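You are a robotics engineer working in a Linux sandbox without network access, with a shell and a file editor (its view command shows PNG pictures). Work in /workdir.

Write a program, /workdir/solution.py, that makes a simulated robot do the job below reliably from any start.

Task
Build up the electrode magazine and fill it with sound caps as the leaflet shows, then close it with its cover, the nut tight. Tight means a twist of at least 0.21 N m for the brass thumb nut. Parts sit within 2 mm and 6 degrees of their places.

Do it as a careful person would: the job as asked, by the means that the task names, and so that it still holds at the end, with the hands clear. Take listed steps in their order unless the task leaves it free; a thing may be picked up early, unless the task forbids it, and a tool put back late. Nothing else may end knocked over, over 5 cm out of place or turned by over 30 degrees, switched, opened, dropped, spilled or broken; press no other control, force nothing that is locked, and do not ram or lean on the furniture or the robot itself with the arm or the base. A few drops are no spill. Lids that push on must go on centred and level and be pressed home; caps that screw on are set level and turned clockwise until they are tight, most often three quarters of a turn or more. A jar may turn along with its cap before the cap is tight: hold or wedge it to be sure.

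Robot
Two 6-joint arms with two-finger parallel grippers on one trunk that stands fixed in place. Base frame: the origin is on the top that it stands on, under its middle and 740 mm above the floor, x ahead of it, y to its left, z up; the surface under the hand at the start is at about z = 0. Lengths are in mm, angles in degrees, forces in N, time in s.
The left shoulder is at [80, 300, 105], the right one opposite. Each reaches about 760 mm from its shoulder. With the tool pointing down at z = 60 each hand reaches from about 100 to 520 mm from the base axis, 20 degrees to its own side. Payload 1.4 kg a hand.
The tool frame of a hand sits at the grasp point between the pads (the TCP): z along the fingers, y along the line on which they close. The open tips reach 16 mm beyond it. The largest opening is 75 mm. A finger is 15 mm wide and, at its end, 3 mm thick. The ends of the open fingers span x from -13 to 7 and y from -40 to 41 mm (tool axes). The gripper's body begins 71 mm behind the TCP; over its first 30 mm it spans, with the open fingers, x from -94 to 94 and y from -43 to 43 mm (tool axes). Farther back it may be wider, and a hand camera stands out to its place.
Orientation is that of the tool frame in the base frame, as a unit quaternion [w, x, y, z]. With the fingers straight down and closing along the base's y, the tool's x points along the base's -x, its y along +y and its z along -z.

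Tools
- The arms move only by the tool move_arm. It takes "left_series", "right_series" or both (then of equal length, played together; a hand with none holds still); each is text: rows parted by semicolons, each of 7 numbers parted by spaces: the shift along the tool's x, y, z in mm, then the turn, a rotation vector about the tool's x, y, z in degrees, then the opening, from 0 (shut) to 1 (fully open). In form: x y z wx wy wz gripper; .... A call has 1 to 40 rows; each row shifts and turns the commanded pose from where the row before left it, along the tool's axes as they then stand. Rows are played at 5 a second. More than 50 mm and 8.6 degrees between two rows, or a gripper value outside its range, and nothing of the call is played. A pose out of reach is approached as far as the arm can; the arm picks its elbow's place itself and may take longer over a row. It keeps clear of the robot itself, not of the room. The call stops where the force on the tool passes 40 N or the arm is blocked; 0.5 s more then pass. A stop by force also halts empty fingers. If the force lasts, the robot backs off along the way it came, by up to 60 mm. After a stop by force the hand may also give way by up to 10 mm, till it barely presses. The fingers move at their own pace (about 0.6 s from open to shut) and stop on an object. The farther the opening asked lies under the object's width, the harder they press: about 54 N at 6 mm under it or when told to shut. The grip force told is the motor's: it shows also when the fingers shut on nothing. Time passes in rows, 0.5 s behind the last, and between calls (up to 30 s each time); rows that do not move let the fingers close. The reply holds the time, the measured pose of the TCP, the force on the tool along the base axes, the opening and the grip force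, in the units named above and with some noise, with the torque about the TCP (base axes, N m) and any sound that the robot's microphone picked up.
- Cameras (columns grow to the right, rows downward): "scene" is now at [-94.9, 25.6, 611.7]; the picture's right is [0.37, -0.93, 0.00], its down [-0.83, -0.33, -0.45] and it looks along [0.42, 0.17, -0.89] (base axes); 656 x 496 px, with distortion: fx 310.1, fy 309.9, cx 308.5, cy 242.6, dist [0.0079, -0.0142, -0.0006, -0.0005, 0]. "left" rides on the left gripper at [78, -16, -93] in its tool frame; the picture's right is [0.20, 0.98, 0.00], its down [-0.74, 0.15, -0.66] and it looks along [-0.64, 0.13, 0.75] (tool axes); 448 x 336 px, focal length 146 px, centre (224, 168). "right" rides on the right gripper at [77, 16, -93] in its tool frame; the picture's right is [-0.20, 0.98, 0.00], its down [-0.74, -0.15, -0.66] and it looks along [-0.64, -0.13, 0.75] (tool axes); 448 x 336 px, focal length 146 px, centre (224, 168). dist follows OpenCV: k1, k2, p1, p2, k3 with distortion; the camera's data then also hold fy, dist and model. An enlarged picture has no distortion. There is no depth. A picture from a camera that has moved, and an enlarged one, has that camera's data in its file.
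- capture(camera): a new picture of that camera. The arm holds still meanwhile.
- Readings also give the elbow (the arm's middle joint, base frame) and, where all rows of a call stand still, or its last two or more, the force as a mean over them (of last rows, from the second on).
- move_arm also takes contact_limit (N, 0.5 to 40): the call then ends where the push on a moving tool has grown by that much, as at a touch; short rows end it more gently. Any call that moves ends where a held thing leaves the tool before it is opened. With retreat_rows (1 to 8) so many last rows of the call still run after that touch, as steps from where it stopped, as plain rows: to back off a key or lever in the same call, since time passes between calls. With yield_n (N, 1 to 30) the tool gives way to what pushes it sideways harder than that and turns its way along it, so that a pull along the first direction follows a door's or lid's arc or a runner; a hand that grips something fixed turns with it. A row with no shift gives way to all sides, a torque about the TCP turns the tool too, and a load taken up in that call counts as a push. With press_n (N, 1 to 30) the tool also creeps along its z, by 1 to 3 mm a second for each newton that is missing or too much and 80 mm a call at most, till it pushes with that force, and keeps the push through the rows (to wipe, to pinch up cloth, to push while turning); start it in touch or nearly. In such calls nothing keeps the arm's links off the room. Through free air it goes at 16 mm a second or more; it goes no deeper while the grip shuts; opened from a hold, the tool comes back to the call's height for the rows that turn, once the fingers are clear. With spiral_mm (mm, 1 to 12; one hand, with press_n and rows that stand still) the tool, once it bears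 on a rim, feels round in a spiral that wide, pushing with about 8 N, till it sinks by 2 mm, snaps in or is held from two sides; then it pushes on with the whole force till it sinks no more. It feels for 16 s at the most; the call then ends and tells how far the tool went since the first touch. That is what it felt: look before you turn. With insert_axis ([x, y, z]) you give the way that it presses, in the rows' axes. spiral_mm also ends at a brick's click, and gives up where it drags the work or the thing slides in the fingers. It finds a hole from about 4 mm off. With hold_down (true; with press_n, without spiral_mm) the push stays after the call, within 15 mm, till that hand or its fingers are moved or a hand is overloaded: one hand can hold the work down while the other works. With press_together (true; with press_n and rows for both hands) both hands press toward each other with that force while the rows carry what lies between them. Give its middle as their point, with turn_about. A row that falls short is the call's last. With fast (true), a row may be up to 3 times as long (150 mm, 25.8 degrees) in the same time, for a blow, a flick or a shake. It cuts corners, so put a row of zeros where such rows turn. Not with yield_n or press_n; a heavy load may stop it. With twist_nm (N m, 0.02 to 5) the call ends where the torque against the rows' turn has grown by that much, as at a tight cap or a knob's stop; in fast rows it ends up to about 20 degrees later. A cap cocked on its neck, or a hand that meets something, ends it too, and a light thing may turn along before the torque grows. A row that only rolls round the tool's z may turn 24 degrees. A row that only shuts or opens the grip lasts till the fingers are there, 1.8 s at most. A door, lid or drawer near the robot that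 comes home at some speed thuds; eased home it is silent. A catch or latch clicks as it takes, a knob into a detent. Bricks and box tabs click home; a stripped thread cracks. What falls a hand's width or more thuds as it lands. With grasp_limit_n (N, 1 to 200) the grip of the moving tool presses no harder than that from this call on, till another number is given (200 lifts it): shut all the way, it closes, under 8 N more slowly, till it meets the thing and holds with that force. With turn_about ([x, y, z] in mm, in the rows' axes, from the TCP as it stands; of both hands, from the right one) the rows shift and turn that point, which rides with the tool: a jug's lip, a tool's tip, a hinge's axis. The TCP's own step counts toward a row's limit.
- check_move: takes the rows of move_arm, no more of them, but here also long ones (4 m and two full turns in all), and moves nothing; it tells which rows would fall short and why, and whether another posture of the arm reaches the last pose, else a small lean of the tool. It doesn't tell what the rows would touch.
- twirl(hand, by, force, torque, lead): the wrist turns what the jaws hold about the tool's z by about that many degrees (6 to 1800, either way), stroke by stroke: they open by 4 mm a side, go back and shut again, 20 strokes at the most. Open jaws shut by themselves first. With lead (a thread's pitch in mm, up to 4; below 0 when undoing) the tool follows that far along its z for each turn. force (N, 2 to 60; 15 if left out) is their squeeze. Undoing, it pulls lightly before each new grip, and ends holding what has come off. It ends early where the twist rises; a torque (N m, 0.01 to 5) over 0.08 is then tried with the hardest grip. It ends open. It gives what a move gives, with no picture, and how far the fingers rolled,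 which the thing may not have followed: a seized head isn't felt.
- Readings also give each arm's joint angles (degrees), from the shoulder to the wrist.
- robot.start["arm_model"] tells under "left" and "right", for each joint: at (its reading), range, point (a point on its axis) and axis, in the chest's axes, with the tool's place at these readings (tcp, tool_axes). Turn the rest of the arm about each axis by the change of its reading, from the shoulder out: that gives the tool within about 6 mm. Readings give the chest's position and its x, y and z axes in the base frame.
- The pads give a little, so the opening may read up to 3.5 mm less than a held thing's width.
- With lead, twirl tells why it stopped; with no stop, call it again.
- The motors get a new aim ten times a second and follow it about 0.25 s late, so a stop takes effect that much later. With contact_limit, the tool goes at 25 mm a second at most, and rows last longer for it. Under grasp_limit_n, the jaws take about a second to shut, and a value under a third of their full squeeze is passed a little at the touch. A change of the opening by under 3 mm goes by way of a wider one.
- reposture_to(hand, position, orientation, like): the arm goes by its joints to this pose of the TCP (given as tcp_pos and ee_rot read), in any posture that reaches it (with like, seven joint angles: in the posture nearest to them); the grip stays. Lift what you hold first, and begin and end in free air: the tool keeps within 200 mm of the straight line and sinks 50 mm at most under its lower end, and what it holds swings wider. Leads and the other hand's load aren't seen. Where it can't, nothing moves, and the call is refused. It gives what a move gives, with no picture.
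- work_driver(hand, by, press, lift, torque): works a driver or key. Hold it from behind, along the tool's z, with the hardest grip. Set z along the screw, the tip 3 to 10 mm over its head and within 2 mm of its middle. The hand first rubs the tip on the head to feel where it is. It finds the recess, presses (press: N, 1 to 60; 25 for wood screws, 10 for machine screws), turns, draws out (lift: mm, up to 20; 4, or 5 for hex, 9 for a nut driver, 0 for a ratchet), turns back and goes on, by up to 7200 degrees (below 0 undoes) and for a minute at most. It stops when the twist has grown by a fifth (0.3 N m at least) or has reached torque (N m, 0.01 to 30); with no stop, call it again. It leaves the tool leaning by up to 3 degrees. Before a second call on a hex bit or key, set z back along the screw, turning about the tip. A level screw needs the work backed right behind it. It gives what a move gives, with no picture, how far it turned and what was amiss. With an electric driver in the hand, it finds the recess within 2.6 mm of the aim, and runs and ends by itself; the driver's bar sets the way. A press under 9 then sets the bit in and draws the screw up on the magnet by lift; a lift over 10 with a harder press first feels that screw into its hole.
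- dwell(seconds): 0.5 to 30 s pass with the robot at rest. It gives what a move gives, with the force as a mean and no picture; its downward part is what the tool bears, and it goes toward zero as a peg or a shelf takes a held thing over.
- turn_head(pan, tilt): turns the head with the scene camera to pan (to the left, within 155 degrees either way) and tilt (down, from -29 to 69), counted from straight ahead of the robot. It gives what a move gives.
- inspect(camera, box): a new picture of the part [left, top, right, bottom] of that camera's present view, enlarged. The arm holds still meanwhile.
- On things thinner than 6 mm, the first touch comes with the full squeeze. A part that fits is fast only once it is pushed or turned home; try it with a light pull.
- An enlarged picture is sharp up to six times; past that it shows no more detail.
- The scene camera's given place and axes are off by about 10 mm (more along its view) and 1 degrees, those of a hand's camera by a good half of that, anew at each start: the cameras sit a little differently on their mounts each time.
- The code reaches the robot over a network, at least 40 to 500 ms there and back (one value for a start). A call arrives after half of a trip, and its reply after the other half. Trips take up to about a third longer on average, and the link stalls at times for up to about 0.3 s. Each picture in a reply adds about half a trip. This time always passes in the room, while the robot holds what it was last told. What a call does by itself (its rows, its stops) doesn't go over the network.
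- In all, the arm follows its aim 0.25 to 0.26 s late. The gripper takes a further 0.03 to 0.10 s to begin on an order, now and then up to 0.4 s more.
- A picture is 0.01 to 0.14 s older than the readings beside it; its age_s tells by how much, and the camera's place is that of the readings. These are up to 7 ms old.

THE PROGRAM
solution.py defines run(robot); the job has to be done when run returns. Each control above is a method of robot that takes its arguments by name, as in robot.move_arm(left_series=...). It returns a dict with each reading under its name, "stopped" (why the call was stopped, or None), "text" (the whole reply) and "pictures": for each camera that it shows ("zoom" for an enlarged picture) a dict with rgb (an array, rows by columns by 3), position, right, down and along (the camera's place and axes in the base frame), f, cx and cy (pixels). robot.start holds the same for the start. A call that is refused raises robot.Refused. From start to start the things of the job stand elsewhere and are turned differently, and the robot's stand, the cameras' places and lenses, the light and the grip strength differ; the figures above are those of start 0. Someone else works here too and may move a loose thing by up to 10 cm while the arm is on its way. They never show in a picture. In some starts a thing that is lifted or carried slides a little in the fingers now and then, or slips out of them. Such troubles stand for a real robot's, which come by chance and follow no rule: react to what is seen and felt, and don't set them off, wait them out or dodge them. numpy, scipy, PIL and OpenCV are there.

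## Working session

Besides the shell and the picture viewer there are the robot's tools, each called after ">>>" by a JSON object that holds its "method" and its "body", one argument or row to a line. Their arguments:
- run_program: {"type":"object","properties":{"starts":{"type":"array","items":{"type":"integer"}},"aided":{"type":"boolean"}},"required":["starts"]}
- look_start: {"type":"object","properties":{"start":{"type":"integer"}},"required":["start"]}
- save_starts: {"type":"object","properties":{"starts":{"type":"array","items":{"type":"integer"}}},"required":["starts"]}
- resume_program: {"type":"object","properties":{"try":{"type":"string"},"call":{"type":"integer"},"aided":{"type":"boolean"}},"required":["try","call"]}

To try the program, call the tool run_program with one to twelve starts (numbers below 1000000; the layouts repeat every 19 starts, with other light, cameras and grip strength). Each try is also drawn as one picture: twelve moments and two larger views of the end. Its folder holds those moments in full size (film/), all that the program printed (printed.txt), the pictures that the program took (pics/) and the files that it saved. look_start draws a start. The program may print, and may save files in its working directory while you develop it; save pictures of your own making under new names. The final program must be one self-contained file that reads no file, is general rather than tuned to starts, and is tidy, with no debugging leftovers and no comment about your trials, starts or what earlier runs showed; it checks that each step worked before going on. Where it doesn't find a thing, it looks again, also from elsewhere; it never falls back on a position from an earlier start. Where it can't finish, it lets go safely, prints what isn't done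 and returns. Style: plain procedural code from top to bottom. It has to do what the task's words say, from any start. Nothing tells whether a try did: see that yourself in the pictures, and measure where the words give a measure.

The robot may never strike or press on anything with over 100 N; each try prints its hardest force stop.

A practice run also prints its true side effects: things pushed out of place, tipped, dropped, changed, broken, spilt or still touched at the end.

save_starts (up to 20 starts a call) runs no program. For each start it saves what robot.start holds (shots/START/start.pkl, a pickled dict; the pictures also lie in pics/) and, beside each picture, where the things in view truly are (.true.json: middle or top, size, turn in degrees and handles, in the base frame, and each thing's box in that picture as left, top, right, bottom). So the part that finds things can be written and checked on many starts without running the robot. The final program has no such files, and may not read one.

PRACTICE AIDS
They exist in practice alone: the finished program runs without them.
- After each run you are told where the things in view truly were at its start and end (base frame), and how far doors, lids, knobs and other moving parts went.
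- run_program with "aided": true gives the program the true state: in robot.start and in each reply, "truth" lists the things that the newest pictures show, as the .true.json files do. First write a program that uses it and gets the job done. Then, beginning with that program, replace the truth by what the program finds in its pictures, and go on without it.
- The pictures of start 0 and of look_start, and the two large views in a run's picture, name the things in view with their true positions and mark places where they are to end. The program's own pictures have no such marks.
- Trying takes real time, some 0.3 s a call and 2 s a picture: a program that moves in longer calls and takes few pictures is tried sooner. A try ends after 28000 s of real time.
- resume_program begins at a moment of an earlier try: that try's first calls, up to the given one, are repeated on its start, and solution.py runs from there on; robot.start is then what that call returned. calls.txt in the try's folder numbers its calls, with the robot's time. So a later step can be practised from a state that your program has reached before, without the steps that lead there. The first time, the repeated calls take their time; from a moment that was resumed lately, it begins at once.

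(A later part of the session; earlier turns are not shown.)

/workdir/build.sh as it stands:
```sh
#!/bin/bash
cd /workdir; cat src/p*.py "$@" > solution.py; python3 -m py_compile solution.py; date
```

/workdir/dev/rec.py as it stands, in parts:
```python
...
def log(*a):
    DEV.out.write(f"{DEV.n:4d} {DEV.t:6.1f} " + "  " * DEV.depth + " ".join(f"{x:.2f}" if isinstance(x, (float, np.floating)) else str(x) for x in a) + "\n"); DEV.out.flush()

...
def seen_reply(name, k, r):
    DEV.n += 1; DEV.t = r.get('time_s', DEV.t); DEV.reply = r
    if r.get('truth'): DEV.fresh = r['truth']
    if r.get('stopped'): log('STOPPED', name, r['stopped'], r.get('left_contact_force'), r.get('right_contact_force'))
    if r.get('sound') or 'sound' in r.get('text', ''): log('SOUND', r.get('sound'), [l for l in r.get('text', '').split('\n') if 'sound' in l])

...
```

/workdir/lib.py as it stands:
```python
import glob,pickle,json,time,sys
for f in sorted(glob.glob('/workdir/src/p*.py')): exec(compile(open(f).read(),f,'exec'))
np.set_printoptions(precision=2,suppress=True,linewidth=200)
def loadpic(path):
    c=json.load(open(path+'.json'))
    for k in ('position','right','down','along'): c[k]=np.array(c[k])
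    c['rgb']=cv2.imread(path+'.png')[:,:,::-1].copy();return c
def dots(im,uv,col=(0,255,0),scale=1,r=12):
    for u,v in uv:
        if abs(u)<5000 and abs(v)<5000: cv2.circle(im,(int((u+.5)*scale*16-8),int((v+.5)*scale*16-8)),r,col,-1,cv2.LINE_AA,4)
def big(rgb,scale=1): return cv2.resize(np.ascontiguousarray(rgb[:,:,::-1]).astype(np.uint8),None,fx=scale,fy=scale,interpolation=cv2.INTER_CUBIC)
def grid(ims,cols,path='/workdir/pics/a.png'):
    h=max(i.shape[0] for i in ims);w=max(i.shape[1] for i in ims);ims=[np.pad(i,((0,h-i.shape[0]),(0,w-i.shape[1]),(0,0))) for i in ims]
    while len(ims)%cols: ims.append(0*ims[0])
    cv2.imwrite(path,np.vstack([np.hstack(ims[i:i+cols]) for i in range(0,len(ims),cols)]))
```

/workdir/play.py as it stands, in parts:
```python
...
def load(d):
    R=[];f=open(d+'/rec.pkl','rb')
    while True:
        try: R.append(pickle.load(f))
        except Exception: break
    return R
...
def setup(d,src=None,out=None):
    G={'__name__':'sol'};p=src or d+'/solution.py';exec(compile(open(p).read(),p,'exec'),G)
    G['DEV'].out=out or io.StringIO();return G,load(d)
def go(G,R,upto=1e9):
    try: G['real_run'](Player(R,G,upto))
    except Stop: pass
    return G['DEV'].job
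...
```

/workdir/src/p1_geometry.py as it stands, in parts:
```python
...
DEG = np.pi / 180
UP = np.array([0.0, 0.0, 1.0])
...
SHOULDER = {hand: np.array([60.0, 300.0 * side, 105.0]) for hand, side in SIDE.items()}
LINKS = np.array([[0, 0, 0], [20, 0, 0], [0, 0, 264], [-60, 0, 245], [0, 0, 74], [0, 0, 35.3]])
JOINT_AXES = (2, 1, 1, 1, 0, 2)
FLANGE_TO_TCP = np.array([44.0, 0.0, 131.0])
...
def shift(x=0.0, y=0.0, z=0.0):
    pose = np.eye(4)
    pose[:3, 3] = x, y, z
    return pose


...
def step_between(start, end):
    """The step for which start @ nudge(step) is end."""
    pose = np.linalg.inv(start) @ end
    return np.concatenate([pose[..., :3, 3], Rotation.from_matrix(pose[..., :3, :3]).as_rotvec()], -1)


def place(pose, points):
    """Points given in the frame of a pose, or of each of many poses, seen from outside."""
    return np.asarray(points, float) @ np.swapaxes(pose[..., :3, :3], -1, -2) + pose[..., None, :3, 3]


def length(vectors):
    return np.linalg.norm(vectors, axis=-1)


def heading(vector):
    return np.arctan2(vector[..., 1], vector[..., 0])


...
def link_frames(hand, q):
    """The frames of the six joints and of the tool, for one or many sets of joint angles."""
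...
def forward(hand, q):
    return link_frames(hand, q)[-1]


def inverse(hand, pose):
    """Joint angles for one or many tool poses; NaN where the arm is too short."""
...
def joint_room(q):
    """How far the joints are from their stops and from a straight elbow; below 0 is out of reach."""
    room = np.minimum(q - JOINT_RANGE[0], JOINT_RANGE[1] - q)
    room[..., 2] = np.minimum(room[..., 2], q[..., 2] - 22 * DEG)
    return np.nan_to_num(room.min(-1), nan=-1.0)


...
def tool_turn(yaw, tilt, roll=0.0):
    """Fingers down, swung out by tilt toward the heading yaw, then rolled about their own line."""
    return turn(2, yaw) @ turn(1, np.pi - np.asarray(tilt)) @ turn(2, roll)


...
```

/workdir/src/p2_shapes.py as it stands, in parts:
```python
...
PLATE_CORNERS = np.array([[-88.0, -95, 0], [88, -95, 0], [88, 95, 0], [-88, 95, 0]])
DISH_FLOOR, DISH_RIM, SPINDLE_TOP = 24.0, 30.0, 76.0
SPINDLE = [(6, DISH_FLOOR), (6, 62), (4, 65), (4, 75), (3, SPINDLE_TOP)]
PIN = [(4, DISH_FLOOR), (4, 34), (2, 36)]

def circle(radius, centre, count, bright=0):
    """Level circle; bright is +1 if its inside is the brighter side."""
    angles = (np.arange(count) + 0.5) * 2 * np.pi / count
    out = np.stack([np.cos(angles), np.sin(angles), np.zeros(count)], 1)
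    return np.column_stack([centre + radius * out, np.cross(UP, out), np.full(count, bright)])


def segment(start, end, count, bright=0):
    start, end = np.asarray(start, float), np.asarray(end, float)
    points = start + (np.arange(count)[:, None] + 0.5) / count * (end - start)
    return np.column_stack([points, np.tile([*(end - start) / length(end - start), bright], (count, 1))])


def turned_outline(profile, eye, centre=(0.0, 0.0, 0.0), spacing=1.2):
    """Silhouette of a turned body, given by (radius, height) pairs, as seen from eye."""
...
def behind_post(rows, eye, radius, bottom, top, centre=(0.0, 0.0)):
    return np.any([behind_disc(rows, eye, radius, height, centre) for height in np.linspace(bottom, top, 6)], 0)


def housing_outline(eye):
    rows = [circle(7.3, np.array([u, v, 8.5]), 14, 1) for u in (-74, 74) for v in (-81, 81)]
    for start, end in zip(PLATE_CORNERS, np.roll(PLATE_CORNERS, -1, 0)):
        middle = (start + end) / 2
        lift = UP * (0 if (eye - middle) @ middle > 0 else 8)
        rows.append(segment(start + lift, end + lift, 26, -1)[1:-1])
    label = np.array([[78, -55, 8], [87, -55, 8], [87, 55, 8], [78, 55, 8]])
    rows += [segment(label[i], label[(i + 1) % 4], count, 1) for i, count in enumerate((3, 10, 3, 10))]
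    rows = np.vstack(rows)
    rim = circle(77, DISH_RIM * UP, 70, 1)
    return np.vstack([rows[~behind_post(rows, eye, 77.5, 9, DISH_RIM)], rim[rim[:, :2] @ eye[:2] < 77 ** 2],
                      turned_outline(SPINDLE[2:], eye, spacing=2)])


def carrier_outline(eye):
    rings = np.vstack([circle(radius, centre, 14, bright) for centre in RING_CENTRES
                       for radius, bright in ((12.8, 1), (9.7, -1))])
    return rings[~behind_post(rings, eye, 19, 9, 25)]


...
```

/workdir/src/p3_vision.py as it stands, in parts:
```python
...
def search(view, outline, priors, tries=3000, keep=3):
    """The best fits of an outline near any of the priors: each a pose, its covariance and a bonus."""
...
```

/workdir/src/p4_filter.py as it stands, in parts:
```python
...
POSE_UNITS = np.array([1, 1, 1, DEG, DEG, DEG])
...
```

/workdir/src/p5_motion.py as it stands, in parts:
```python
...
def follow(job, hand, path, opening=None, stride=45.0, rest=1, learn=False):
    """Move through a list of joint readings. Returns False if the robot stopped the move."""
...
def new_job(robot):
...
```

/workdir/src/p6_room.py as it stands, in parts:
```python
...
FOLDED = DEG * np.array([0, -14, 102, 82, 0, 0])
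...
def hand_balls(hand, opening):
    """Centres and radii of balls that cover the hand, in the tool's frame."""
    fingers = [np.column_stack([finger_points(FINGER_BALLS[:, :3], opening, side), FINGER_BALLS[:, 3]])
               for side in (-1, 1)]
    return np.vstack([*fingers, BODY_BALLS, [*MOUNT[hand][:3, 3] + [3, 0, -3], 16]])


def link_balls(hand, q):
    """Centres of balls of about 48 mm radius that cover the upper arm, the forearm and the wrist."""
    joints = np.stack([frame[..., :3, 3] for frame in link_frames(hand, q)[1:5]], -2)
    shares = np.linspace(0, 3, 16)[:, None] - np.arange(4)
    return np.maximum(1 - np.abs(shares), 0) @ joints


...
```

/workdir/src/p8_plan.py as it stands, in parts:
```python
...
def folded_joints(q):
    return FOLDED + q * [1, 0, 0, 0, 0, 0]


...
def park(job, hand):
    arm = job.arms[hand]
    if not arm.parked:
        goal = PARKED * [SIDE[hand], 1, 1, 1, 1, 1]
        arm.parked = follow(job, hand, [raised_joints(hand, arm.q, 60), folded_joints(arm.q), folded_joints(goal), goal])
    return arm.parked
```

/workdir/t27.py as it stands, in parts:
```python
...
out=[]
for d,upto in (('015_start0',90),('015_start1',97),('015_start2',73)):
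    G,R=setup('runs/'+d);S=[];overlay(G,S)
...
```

View /workdir/pics/a.png

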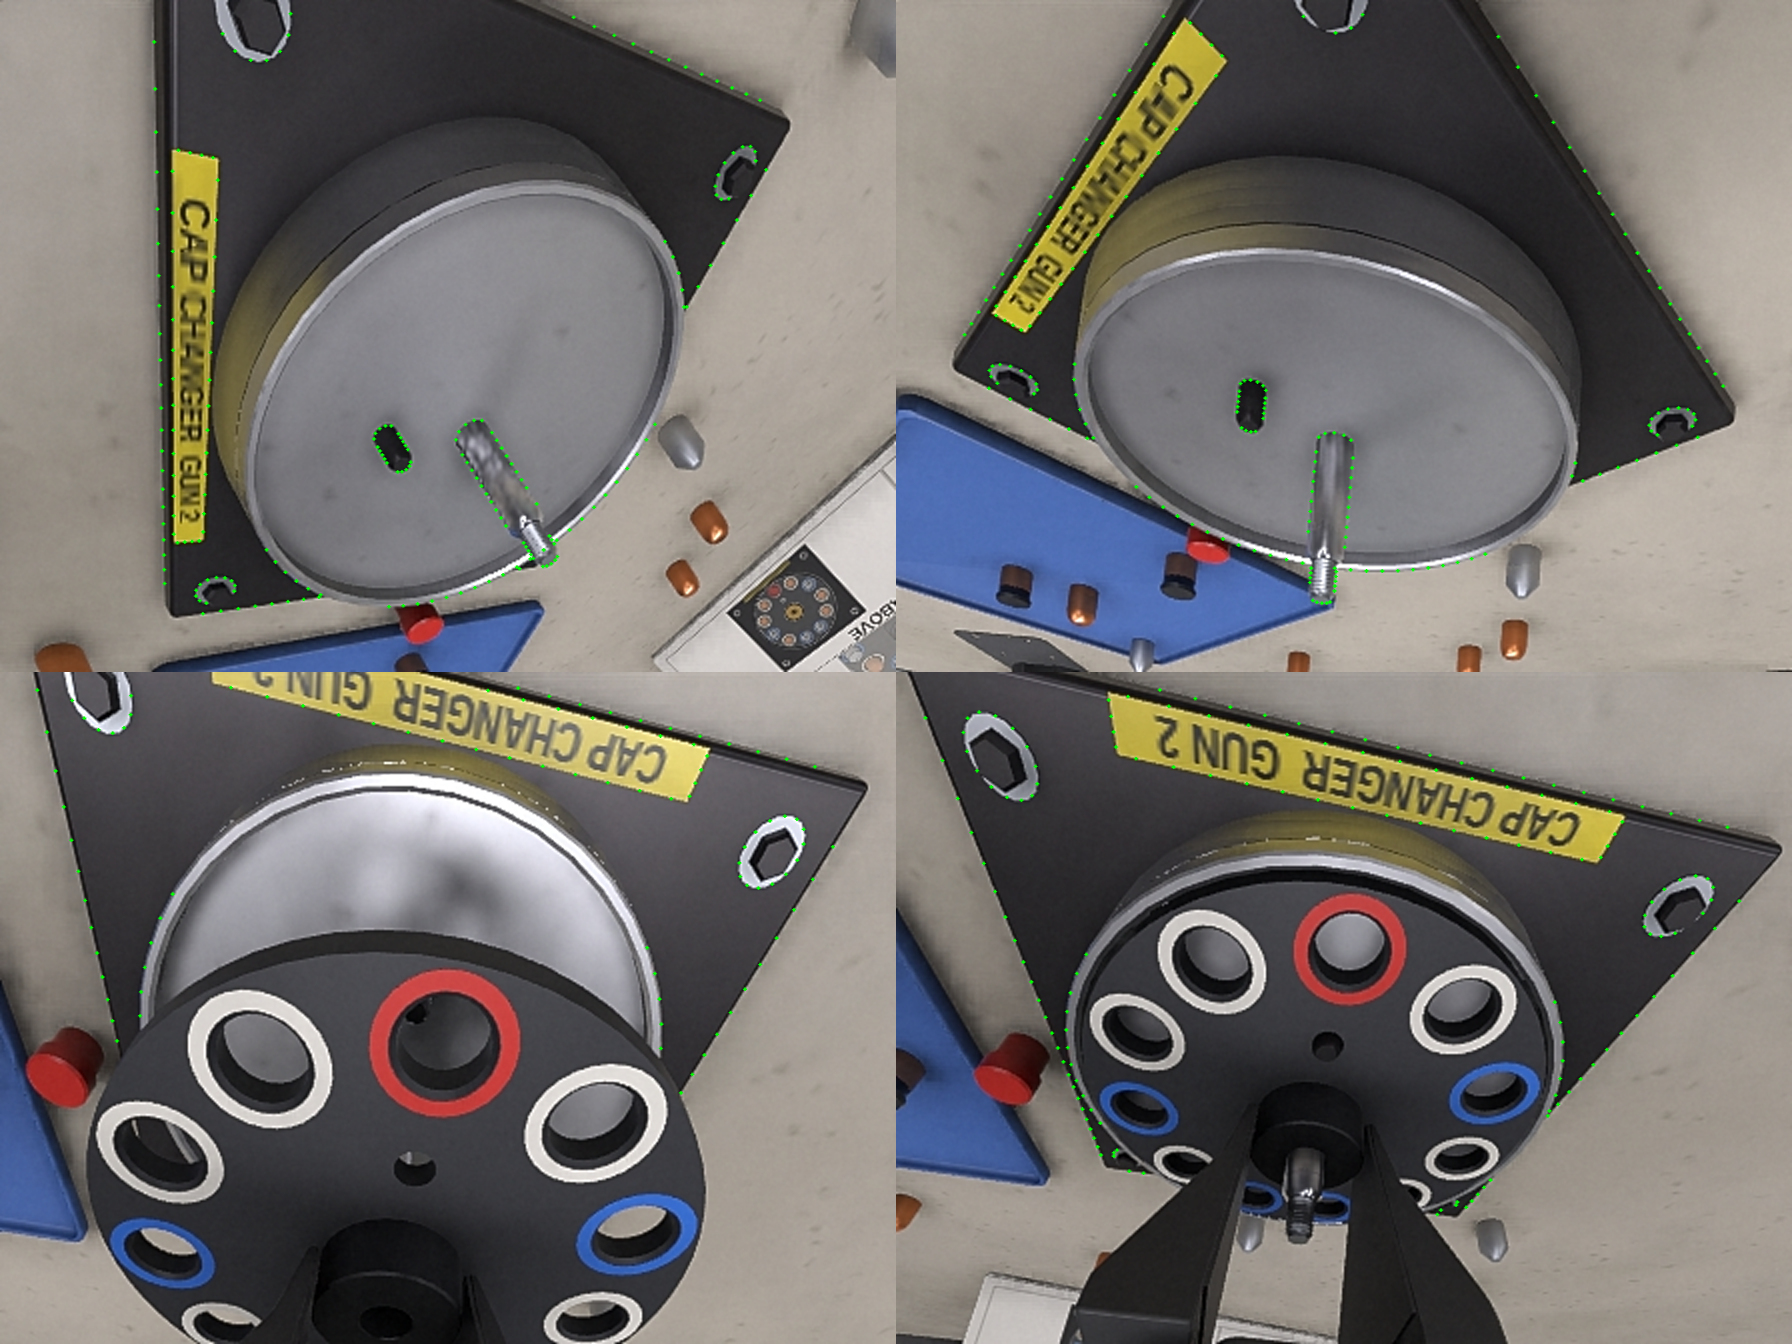

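```bash
cd /workdir
python3 - <<'EOF'
s=open('/workdir/src/p2_shapes.py').read()
a=s.index('def housing_outline');b=s.index('def carrier_outline')
s=s[:a]+'''def housing_outline(eye, empty=True):
    rows = [circle(7, np.array([u, v, 8.8]), 14, 1) for u in (-73.25, 73.25) for v in (-80.25, 80.25)]
    core = PLATE_CORNERS - 1.3 * np.sign(PLATE_CORNERS)
    for start, end in zip(core, np.roll(core, -1, 0)):
        side = (start + end) / 2
        lift = UP * (1.3 if (eye - side) @ side > 0 else 6.2)
        bulge = np.cross(eye - side - lift, end - start)
        lift = lift + 1.3 * bulge / length(bulge) * np.sign(bulge @ side)
        rows.append(segment(start + lift, end + lift, 26, -1)[1:-1])
    rows += [segment(LABEL[i], LABEL[(i + 1) % 4], count, 1) for i, count in enumerate((3, 12, 3, 12))]
    rows = np.vstack(rows)
    rim = circle(77, DISH_RIM * UP, 70, 1)
    rows = [rows[~behind_post(rows, eye, 77.5, 9, DISH_RIM)], rim[rim[:, :2] @ eye[:2] < 77 ** 2]]
    if empty:
        rows += [turned_outline(SPINDLE, eye, spacing=3), turned_outline(PIN, eye, np.array([32.1, 0, 0]), 2)]
    return np.vstack(rows)


'''+s[b:]
s=s.replace('''DISH_FLOOR, DISH_RIM, SPINDLE_TOP = 24.0, 30.0, 76.0
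SPINDLE = [(6, DISH_FLOOR), (6, 62), (4, 65), (4, 75), (3, SPINDLE_TOP)]
PIN = [(4, DISH_FLOOR), (4, 34), (2, 36)]''','''LABEL = np.array([[78.15, -55.25, 8], [87.3, -55.25, 8], [87.3, 55.25, 8], [78.15, 55.25, 8]])
DISH_FLOOR, DISH_RIM, SPINDLE_TOP = 24.0, 30.5, 76.5
SPINDLE = [(6, DISH_FLOOR), (6, 62), (4, 65), (4, 75.5), (3.2, SPINDLE_TOP)]
PIN = [(3.8, DISH_FLOOR), (3.8, 34), (2.85, 35.4)]''')
open('/workdir/src/p2_shapes.py','w').write(s)
EOF
cat > dev/exp9.py <<'EOF'


import pickle
def run(robot):
    job=new_job(robot);rng=np.random.default_rng(int(robot.start['left_tcp_pos'][2]*10));out=[]
    park(job,'left');hand='right'
    for j1 in (20,70,-30):
        follow(job,hand,[folded_joints(job.arms[hand].q),FOLDED+DEG*j1*np.eye(6)[0]]);arm=job.arms[hand];n=0
        while n<110:
            r=rng.uniform(40,300);a=DEG*(j1+rng.uniform(-35,35));p=SHOULDER[hand]*[1,1,0]+[r*np.cos(a),r*np.sin(a),rng.uniform(15,130)]
            T=shift(*p)@tool_turn(a+rng.uniform(-np.pi,np.pi),DEG*rng.uniform(-35,50));q=inverse(hand,T)
            if joint_room(q)<DEG: continue
            n+=1
            Q=np.linspace(arm.command,q,25);P=forward(hand,Q)
            rows=';'.join(' '.join(f'{v:.4f}' for v in (*s/POSE_UNITS,1)) for s in step_between(P[:-1],P[1:]))
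            try: t=robot.check_move(right_series=rows)['text']
            except robot.Refused as e: t='REFUSED '+str(e)
            out.append((Q,t))
    pickle.dump(out,open('log.pkl','wb'))
EOF
./build.sh dev/exp9.py
```

```text
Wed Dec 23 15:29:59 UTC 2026
```

>>> {"method": "run_program", "body": {
  "starts": [1,2,3],
  "aided": true
}}

```text
start 1: the program ran to its end; ended at 135 s after 336 calls; force stops 0; side effects: none; picture: runs/016_start1/film.png
truly, at the start (base frame, mm): black cap carrier middle [241.0, 49.0, 13.0], turned -177.0 degrees; red end stop middle [394.0, -143.0, 11.0], turned -99.0 degrees; domed copper cap middle [117.0, -147.0, 11.0], turned 77.0 degrees; domed copper cap middle [474.0, -221.0, 11.0], turned -20.0 degrees; pointed silver cap middle [207.0, -603.0, 12.0], turned 123.0 degrees; domed copper cap middle [344.0, -595.0, 11.0], turned -139.0 degrees; pointed silver cap middle [299.0, -588.0, 12.0], turned -36.0 degrees; domed copper cap middle [436.0, -306.0, 11.0], turned -40.0 degrees; domed copper cap middle [425.0, -208.0, 11.0], turned 25.0 degrees; pointed silver cap middle [184.0, -303.0, 8.0], turned -168.0 degrees; domed copper cap middle [413.0, -258.0, 11.0], turned 64.0 degrees; clear magazine cover middle [317.0, 264.0, 8.0], turned 127.0 degrees; brass thumb nut middle [150.0, -258.0, 9.0], turned -6.0 degrees; burnt welding cap middle [299.0, -353.0, 14.0], turned -90.0 degrees; blue cap tray middle [275.0, -425.0, 5.0], turned -90.0 degrees; burnt welding cap middle [251.0, -449.0, 14.0], turned -90.0 degrees
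truly, at the end (base frame, mm): black cap carrier middle [241.0, 49.0, 13.0], turned -177.0 degrees; red end stop middle [394.0, -143.0, 11.0], turned -99.0 degrees; domed copper cap middle [117.0, -147.0, 11.0], turned 77.0 degrees; domed copper cap middle [474.0, -221.0, 11.0], turned -20.0 degrees; pointed silver cap middle [207.0, -603.0, 12.0], turned 123.0 degrees; domed copper cap middle [344.0, -595.0, 11.0], turned -139.0 degrees; pointed silver cap middle [196.0, -455.0, 16.0], turned 17.0 degrees; domed copper cap middle [436.0, -306.0, 11.0], turned -40.0 degrees; domed copper cap middle [425.0, -208.0, 11.0], turned 25.0 degrees; pointed silver cap middle [184.0, -303.0, 8.0], turned -168.0 degrees; domed copper cap middle [413.0, -258.0, 11.0], turned 64.0 degrees; clear magazine cover middle [317.0, 264.0, 8.0], turned 127.0 degrees; brass thumb nut middle [150.0, -258.0, 9.0], turned -6.0 degrees; burnt welding cap middle [251.0, -449.0, 14.0], turned -90.0 degrees; burnt welding cap middle [299.0, -353.0, 14.0], turned -90.0 degrees; blue cap tray middle [275.0, -425.0, 5.0], turned -90.0 degrees

start 2: the program ran to its end; ended at 68 s after 336 calls; force stops 0; side effects: none; picture: runs/016_start2/film.png
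truly, at the start (base frame, mm): black cap carrier middle [179.0, -5.0, 13.0], turned 3.0 degrees; red end stop middle [161.0, -404.0, 11.0], turned 19.0 degrees; domed copper cap middle [470.0, -399.0, 11.0], turned 119.0 degrees; domed copper cap middle [472.0, -356.0, 11.0], turned 43.0 degrees; pointed silver cap middle [198.0, -126.0, 12.0], turned 23.0 degrees; domed copper cap middle [391.0, -492.0, 15.0], turned -163.0 degrees; pointed silver cap middle [385.0, -629.0, 12.0], turned -157.0 degrees; pointed silver cap middle [460.0, -573.0, 12.0], turned 136.0 degrees; domed copper cap middle [510.0, -457.0, 11.0], turned -29.0 degrees; domed copper cap middle [281.0, -647.0, 11.0], turned 76.0 degrees; pointed silver cap middle [449.0, -206.0, 12.0], turned 125.0 degrees; domed copper cap middle [334.0, -460.0, 15.0], turned 141.0 degrees; clear magazine cover middle [269.0, 183.0, 8.0], turned 169.0 degrees; brass thumb nut middle [393.0, -93.0, 9.0], turned -34.0 degrees; burnt welding cap middle [301.0, -499.0, 14.0], turned -90.0 degrees; blue cap tray middle [325.0, -475.0, 5.0], turned -90.0 degrees
truly, at the end (base frame, mm): black cap carrier middle [179.0, -5.0, 13.0], turned 3.0 degrees; red end stop middle [161.0, -404.0, 11.0], turned 19.0 degrees; domed copper cap middle [470.0, -399.0, 11.0], turned 119.0 degrees; domed copper cap middle [472.0, -356.0, 11.0], turned 43.0 degrees; pointed silver cap middle [198.0, -126.0, 12.0], turned 23.0 degrees; domed copper cap middle [391.0, -492.0, 15.0], turned -163.0 degrees; pointed silver cap middle [385.0, -629.0, 12.0], turned -157.0 degrees; pointed silver cap middle [460.0, -573.0, 12.0], turned 136.0 degrees; domed copper cap middle [510.0, -457.0, 11.0], turned -29.0 degrees; domed copper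 cap middle [281.0, -647.0, 11.0], turned 76.0 degrees; pointed silver cap middle [449.0, -206.0, 12.0], turned 125.0 degrees; domed copper cap middle [334.0, -460.0, 15.0], turned 141.0 degrees; clear magazine cover middle [269.0, 183.0, 8.0], turned 169.0 degrees; brass thumb nut middle [393.0, -93.0, 9.0], turned -34.0 degrees; burnt welding cap middle [349.0, -403.0, 14.0], turned -90.0 degrees; burnt welding cap middle [301.0, -499.0, 14.0], turned -90.0 degrees

start 3: the program ran to its end; ended at 79 s after 336 calls; force stops 0; side effects: none; picture: runs/016_start3/film.png
truly, at the start (base frame, mm): black cap carrier middle [228.0, 52.0, 13.0], turned -48.0 degrees; red end stop middle [118.0, -160.0, 11.0], turned 106.0 degrees; domed copper cap middle [64.0, -123.0, 11.0], turned -147.0 degrees; domed copper cap middle [412.0, -266.0, 11.0], turned 1.0 degrees; pointed silver cap middle [305.0, -526.0, 16.0], turned 3.0 degrees; domed copper cap middle [211.0, -400.0, 15.0], turned -163.0 degrees; pointed silver cap middle [191.0, -442.0, 16.0], turned -100.0 degrees; pointed silver cap middle [418.0, -188.0, 12.0], turned -141.0 degrees; domed copper cap middle [426.0, -327.0, 11.0], turned 87.0 degrees; domed copper cap middle [223.0, -586.0, 11.0], turned -2.0 degrees; pointed silver cap middle [463.0, -513.0, 12.0], turned 127.0 degrees; domed copper cap middle [165.0, -303.0, 11.0], turned 0.0 degrees; clear magazine cover middle [339.0, 268.0, 8.0], turned 160.0 degrees; brass thumb nut middle [474.0, -241.0, 9.0], turned -148.0 degrees; burnt welding cap middle [255.0, -465.0, 14.0], turned -89.0 degrees; blue cap tray middle [279.0, -441.0, 5.0], turned -89.0 degrees
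truly, at the end (base frame, mm): black cap carrier middle [228.0, 52.0, 13.0], turned -48.0 degrees; red end stop middle [118.0, -160.0, 11.0], turned 106.0 degrees; domed copper cap middle [64.0, -123.0, 11.0], turned -147.0 degrees; domed copper cap middle [412.0, -266.0, 11.0], turned 1.0 degrees; pointed silver cap middle [305.0, -526.0, 16.0], turned 3.0 degrees; domed copper cap middle [211.0, -400.0, 15.0], turned -163.0 degrees; pointed silver cap middle [191.0, -442.0, 16.0], turned -100.0 degrees; pointed silver cap middle [418.0, -188.0, 12.0], turned -141.0 degrees; domed copper cap middle [426.0, -327.0, 11.0], turned 87.0 degrees; domed copper cap middle [223.0, -586.0, 11.0], turned -2.0 degrees; pointed silver cap middle [463.0, -513.0, 12.0], turned 127.0 degrees; domed copper cap middle [165.0, -303.0, 11.0], turned 0.0 degrees; clear magazine cover middle [339.0, 268.0, 8.0], turned 160.0 degrees; brass thumb nut middle [474.0, -241.0, 9.0], turned -148.0 degrees; burnt welding cap middle [255.0, -465.0, 14.0], turned -89.0 degrees; burnt welding cap middle [302.0, -368.0, 14.0], turned -89.0 degrees
```

```bash
cd /workdir; python3 - <<'EOF'
import pickle,collections,re
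O=sum((pickle.load(open(f'runs/016_start{s}/log.pkl','rb')) for s in (1,2,3)),[])
C=collections.Counter(re.sub(r'[\d.]+','#',t)[:400] for _,t in O)
for k,v in C.most_common(8): print(v,k)
print([t for _,t in O if 'body' in t][0])
EOF
```

```text
652 every row is in reach
28 right hand would fall short: row #, #, #, #, #, # (row #: the arm would meet the robot's body; short by # mm and # degrees; no clear posture reaches the last pose from here)
27 right hand would fall short: row #, #, #, #, #, #, #, # (row #: the arm would meet the robot's body; short by # mm and # degrees; no clear posture reaches the last pose from here)
22 right hand would fall short: row #, #, #, #, #, #, #, #, #, # (row #: the arm would meet the robot's body; short by # mm and # degrees; no clear posture reaches the last pose from here)
21 right hand would fall short: row #, #, #, #, # (row #: the arm would meet the robot's body; short by # mm and # degrees; no clear posture reaches the last pose from here)
19 right hand would fall short: row #, #, #, #, #, #, #, #, # (row #: the arm would meet the robot's body; short by # mm and # degrees; no clear posture reaches the last pose from here)
16 right hand would fall short: row #, #, #, #, #, #, # (row #: the arm would meet the robot's body; short by # mm and # degrees; no clear posture reaches the last pose from here)
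15 right hand would fall short: row #, #, #, # (row #: the arm would meet the robot's body; short by # mm and # degrees; no clear posture reaches the last pose from here)
right hand would fall short: row 20, 21, 22, 23, 24 (row 20: the arm would meet the robot's body; short by 6.0 mm and 0.0 degrees; no clear posture reaches the last pose from here; it does with the tool turned by [-5.0, 14.0, 0.0] degrees about the base axes)
```

```bash
cd /workdir; cat > t29.py <<'EOF'
exec(open('/workdir/lib.py').read())
import re
from scipy.optimize import minimize,differential_evolution
O=sum((pickle.load(open(f'runs/016_start{s}/log.pkl','rb')) for s in (1,2,3)),[])
ok=[];bad=[]
import collections
print(collections.Counter(re.findall(r'\(row \d+: ([^;]*);',t)[0] for _,t in O if 'short' in t))
for Q,t in O:
    m=re.search(r'\(row (\d+): the arm would meet',t)
    if m: k=int(m.group(1));bad.append(Q[k]);ok.append(Q[k-1])
    elif 'every' in t: ok.append(Q[-1])
ok=np.array(ok);bad=np.array(bad);print(len(ok),len(bad))
print('bad q pct',np.percentile(bad/DEG,[0,10,50,90,100],axis=0))
def feats(q):
    F=link_frames('right',q);S=SHOULDER['right']
    w=F[3][:,:3,3]-S;w5=F[4][:,:3,3]-S;t=F[6][:,:3,3]-S
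    return np.column_stack([length(w[:,:2])*np.sign(np.cos(heading(w)-q[:,0])),w[:,2],length(w5[:,:2]),w5[:,2],length(t[:,:2]),t[:,2]])
print(np.percentile(feats(bad),[0,10,50,90,100],axis=0))
B=hand_balls('right',75)
def dists(q):
    F=link_frames('right',q);S=SHOULDER['right'];c=place(F[6],B[:,:3]);L=link_balls('right',q)
    def seg(p,a,b):
        d=b-a;u=np.clip(((p-a[:,None])*d[:,None]).sum(-1)/(d*d).sum(-1)[:,None],0,1);return length(p-a[:,None]-u[...,None]*d[:,None])
    a=np.tile(S*[1,1,0],(len(q),1));b=np.tile(S,(len(q),1))
    ua,ub=F[1][:,:3,3],F[2][:,:3,3]
    return np.column_stack([(seg(c,a,b)-B[:,3]).min(1),(seg(c,ua,ub)-B[:,3]).min(1),seg(L[:,9:],a,b).min(1),seg(L[:,9:],ua,ub).min(1),(length(c[...,:2])-B[:,3]).min(1),q[:,2]/DEG])
Do,Db=dists(ok),dists(bad)
print('ok',np.percentile(Do,[0,1,10,50],axis=0));print('bad',np.percentile(Db,[0,50,90,99,100],axis=0))
for th in ((60,60,0,0),(70,70,0,0),(80,60,0,0),(80,80,0,0),(90,70,0,0),(100,70,0,0),(80,70,110,0),(80,70,120,0),(80,70,0,100)):
    f=lambda D:(D[:,:4]<th).any(1);print(th,'bad caught',f(Db).mean().round(3),'ok rejected',f(Do).mean().round(3))
print(np.column_stack([bad/DEG,Db])[np.argsort(-Db[:,0])[:12]])
EOF
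python3 t29.py
```

```text
Counter({"the arm would meet the robot's body": 338})
990 338
bad q pct [[-101.28  -69.73   94.44   37.47  -38.61 -114.48]
 [ -40.31  -44.16  127.95   60.83  -15.27  -57.98]
 [  31.99  -32.79  135.     74.05   -0.33   -5.95]
 [  93.64   -5.97  142.96   83.18   15.     69.29]
 [ 134.36   24.01  158.65   86.5    32.53  109.88]]
[[ -6.82  94.31  32.26  33.29  64.62 -87.05]
 [ 83.47 172.29  96.62 100.82  87.58 -51.32]
 [129.16 218.93 132.21 147.82 114.15 -14.41]
 [228.98 252.89 211.95 180.73 191.72  13.88]
 [350.93 282.15 333.8  208.62 284.05  38.57]]
ok [[ 35.92  28.9  129.32 103.54  -4.46  85.71]
 [ 56.96  32.25 161.07 133.55   5.62  94.48]
 [ 65.46  44.26 189.43 158.79  84.46 110.21]
 [103.67  83.61 229.02 180.11 247.4  130.56]]
bad [[ 33.1   25.83 133.46 116.07 -10.86  94.44]
 [ 63.09  43.02 206.27 172.25 204.43 135.  ]
 [ 91.59  71.97 228.55 184.07 318.5  142.96]
 [202.14 161.46 342.29 201.79 351.82 149.84]
 [223.74 182.79 363.17 201.79 375.54 158.65]]
(60, 60, 0, 0) bad caught 0.864 ok rejected 0.359
(70, 70, 0, 0) bad caught 0.896 ok rejected 0.432
(80, 60, 0, 0) bad caught 0.873 ok rejected 0.375
(80, 80, 0, 0) bad caught 0.911 ok rejected 0.476
(90, 70, 0, 0) bad caught 0.902 ok rejected 0.445
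(100, 70, 0, 0) bad caught 0.911 ok rejected 0.485
(80, 70, 110, 0) bad caught 0.896 ok rejected 0.432
(80, 70, 120, 0) bad caught 0.896 ok rejected 0.432
(80, 70, 0, 100) bad caught 0.896 ok rejected 0.432
[[ 83.1   17.58  94.44  80.13  -7.72  15.15 223.74 141.13 363.17 201.79   8.86  94.44]
 [ 74.58  19.99 102.5   72.35 -10.83  24.56 220.94 160.12 343.75 201.79  44.1  102.5 ]
 [ 93.82   0.79 109.17  70.33  15.43  78.94 207.73 182.79 318.7  200.89   3.11 109.17]
 [ 90.86   5.26  99.89  70.83  -1.26 -26.44 202.76 146.9  352.71 201.79  -7.27  99.89]
 [ 89.56   7.75 105.07  67.16   5.59 -32.47 201.08 153.3  338.72 201.74   1.68 105.07]
 [ 90.89   0.81 103.1   71.38   0.85 -33.57 199.58 148.02 339.82 201.79 -10.86 103.1 ]
 [ 88.99  10.34 100.62  66.67  -0.1   -7.26 197.54 145.17 355.76 201.79   5.47 100.62]
 [ 83.25  -6.45 115.9   65.44  -2.83  68.57 190.3  169.49 297.05 197.28  22.03 115.9 ]
 [104.82  -9.41 110.65  73.14  18.5   71.02 190.04 165.49 308.07 200.34  -1.24 110.65]
 [ 92.26   3.48 102.12  75.85   9.41 -19.29 188.93 123.44 338.92 201.79  -6.07 102.12]
 [ 73.54  -5.45 128.06  53.64  -6.08  97.02 181.57 161.7  261.57 183.91  -1.49 128.06]
 [ 89.57   1.98 106.13  71.07   4.9  -23.37 180.01 128.31 329.41 201.62   0.63 106.13]]
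```

```bash
cd /workdir; cat > t30.py <<'EOF'
from play import *
X=[];Y=[]
for d in ('015_start0','015_start1'):
    G,R=setup('runs/'+d);f=G['follow']
    def g(job,hand,path,*a,**k):
        r=f(job,hand,path,*a,**k);arm=job.arms[hand];rep=G['DEV'].reply
        F=G['link_frames'](hand,arm.q);tcp=F[-1][:3,3];f3=np.array(rep.get(hand+'_mean force',rep[hand+'_contact_force']));m=np.array(rep[hand+'_torque'])
        tau=[fr[:3,ax]@(np.cross((tcp-fr[:3,3])/1000,f3)+m) for fr,ax in zip(F,G['JOINT_AXES'])]
        X.append((arm.command-arm.q)/G['DEG']);Y.append(tau);return r
    G['follow']=g
    try: go(G,R)
    except Exception as e: print(repr(e)[:50])
X=np.array(X);Y=np.array(Y)
for j in range(6):
    p=np.polyfit(X[:,j],Y[:,j],1);print(j,p.round(3),'rms',np.std(Y[:,j]-np.polyval(p,X[:,j])).round(3),'spread',X[:,j].std().round(2))
EOF
python3 t30.py
```

```text
ValueError('The truth value of an array with more 
ValueError('The truth value of an array with more 
0 [-0.5 -0. ] rms 0.279 spread 0.51
1 [-0.3  0.1] rms 0.832 spread 0.97
2 [-1.1  0.2] rms 0.733 spread 1.18
3 [0.1 0.3] rms 0.792 spread 1.15
4 [-0.1 -0. ] rms 0.211 spread 0.98
5 [-0.1 -0. ] rms 0.109 spread 0.73
```

```bash
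cd /workdir; cat >> t29.py <<'EOF'
print('----')
def d2(q,x):
    F=link_frames('right',q);S=SHOULDER['right'];c=place(F[6],B[:,:3])
    up=np.linalg.inv(F[1]);cu=place(up@F[6],B[:,:3])
    return c-S*[1,1,0],cu,c
A=d2(ok,0);Bd=d2(bad,0)
def margin(D,x):
    base=np.hypot(length(D[0][...,:2]),np.maximum(D[0][...,2]-x[0],0))-B[:,3]-x[1]
    upper=np.hypot(length(D[1][...,:2]),np.maximum(np.abs(D[1][...,2]-132)-132,0))-B[:,3]-x[2]
    mast=length(D[2][...,:2]-[x[4],0])-B[:,3]-x[3]
    return np.minimum(np.minimum(base,upper),mast).min(1)
def loss(x): return 4*np.clip(margin(Bd,x)+2,0,8).sum()+np.clip(2-margin(A,x),0,12).sum()
r=differential_evolution(loss,[(40,160),(30,110),(20,80),(20,90),(-40,20)],seed=0,maxiter=25,popsize=8);x=r.x;print(x)
mb,mo=margin(Bd,x),margin(A,x);print('bad pct',np.percentile(mb,[50,90,95,99,100]),'ok',np.percentile(mo,[0,1,5,10,25]),(mo<0).mean())
print(np.column_stack([bad/DEG,mb,forward('right',bad)[:,:3,3]])[np.argsort(-mb)[:8]])
EOF
python3 t29.py | sed -n '/----/,$p'
```

```text
----
[ 55.39  67.83  47.79  46.41 -40.  ]
bad pct [-5.89  3.86 12.09 24.54 37.58] ok [-23.29 -15.93 -12.12  -5.69   1.54] 0.19696969696969696
[[  74.58   19.99  102.5    72.35  -10.83   24.56   37.58   79.2   -45.37   56.26]
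 [  80.39   24.01  107.36   73.15   -1.3     2.27   36.39   89.81  -90.81   28.97]
 [  64.71  -24.26  148.62   53.14  -21.8    76.17   28.93   30.86 -124.29   44.15]
 [  98.35   -2.97  130.68   75.8    17.37  -34.47   24.95  116.14 -176.83   74.16]
 [  75.86  -22.66  140.31   65.28  -15.26  -93.01   23.85   96.01 -151.41   42.27]
 [  83.19    0.59  137.74   64.62   19.63  -33.99   21.43  151.52 -200.02   35.32]
 [  49.06  -17.61  135.7    68.64   -9.83   38.01   20.64   98.85 -171.15   66.64]
 [  97.03  -26.38  136.04   72.55   22.6    95.72   20.25   65.14 -149.67   71.26]]
```

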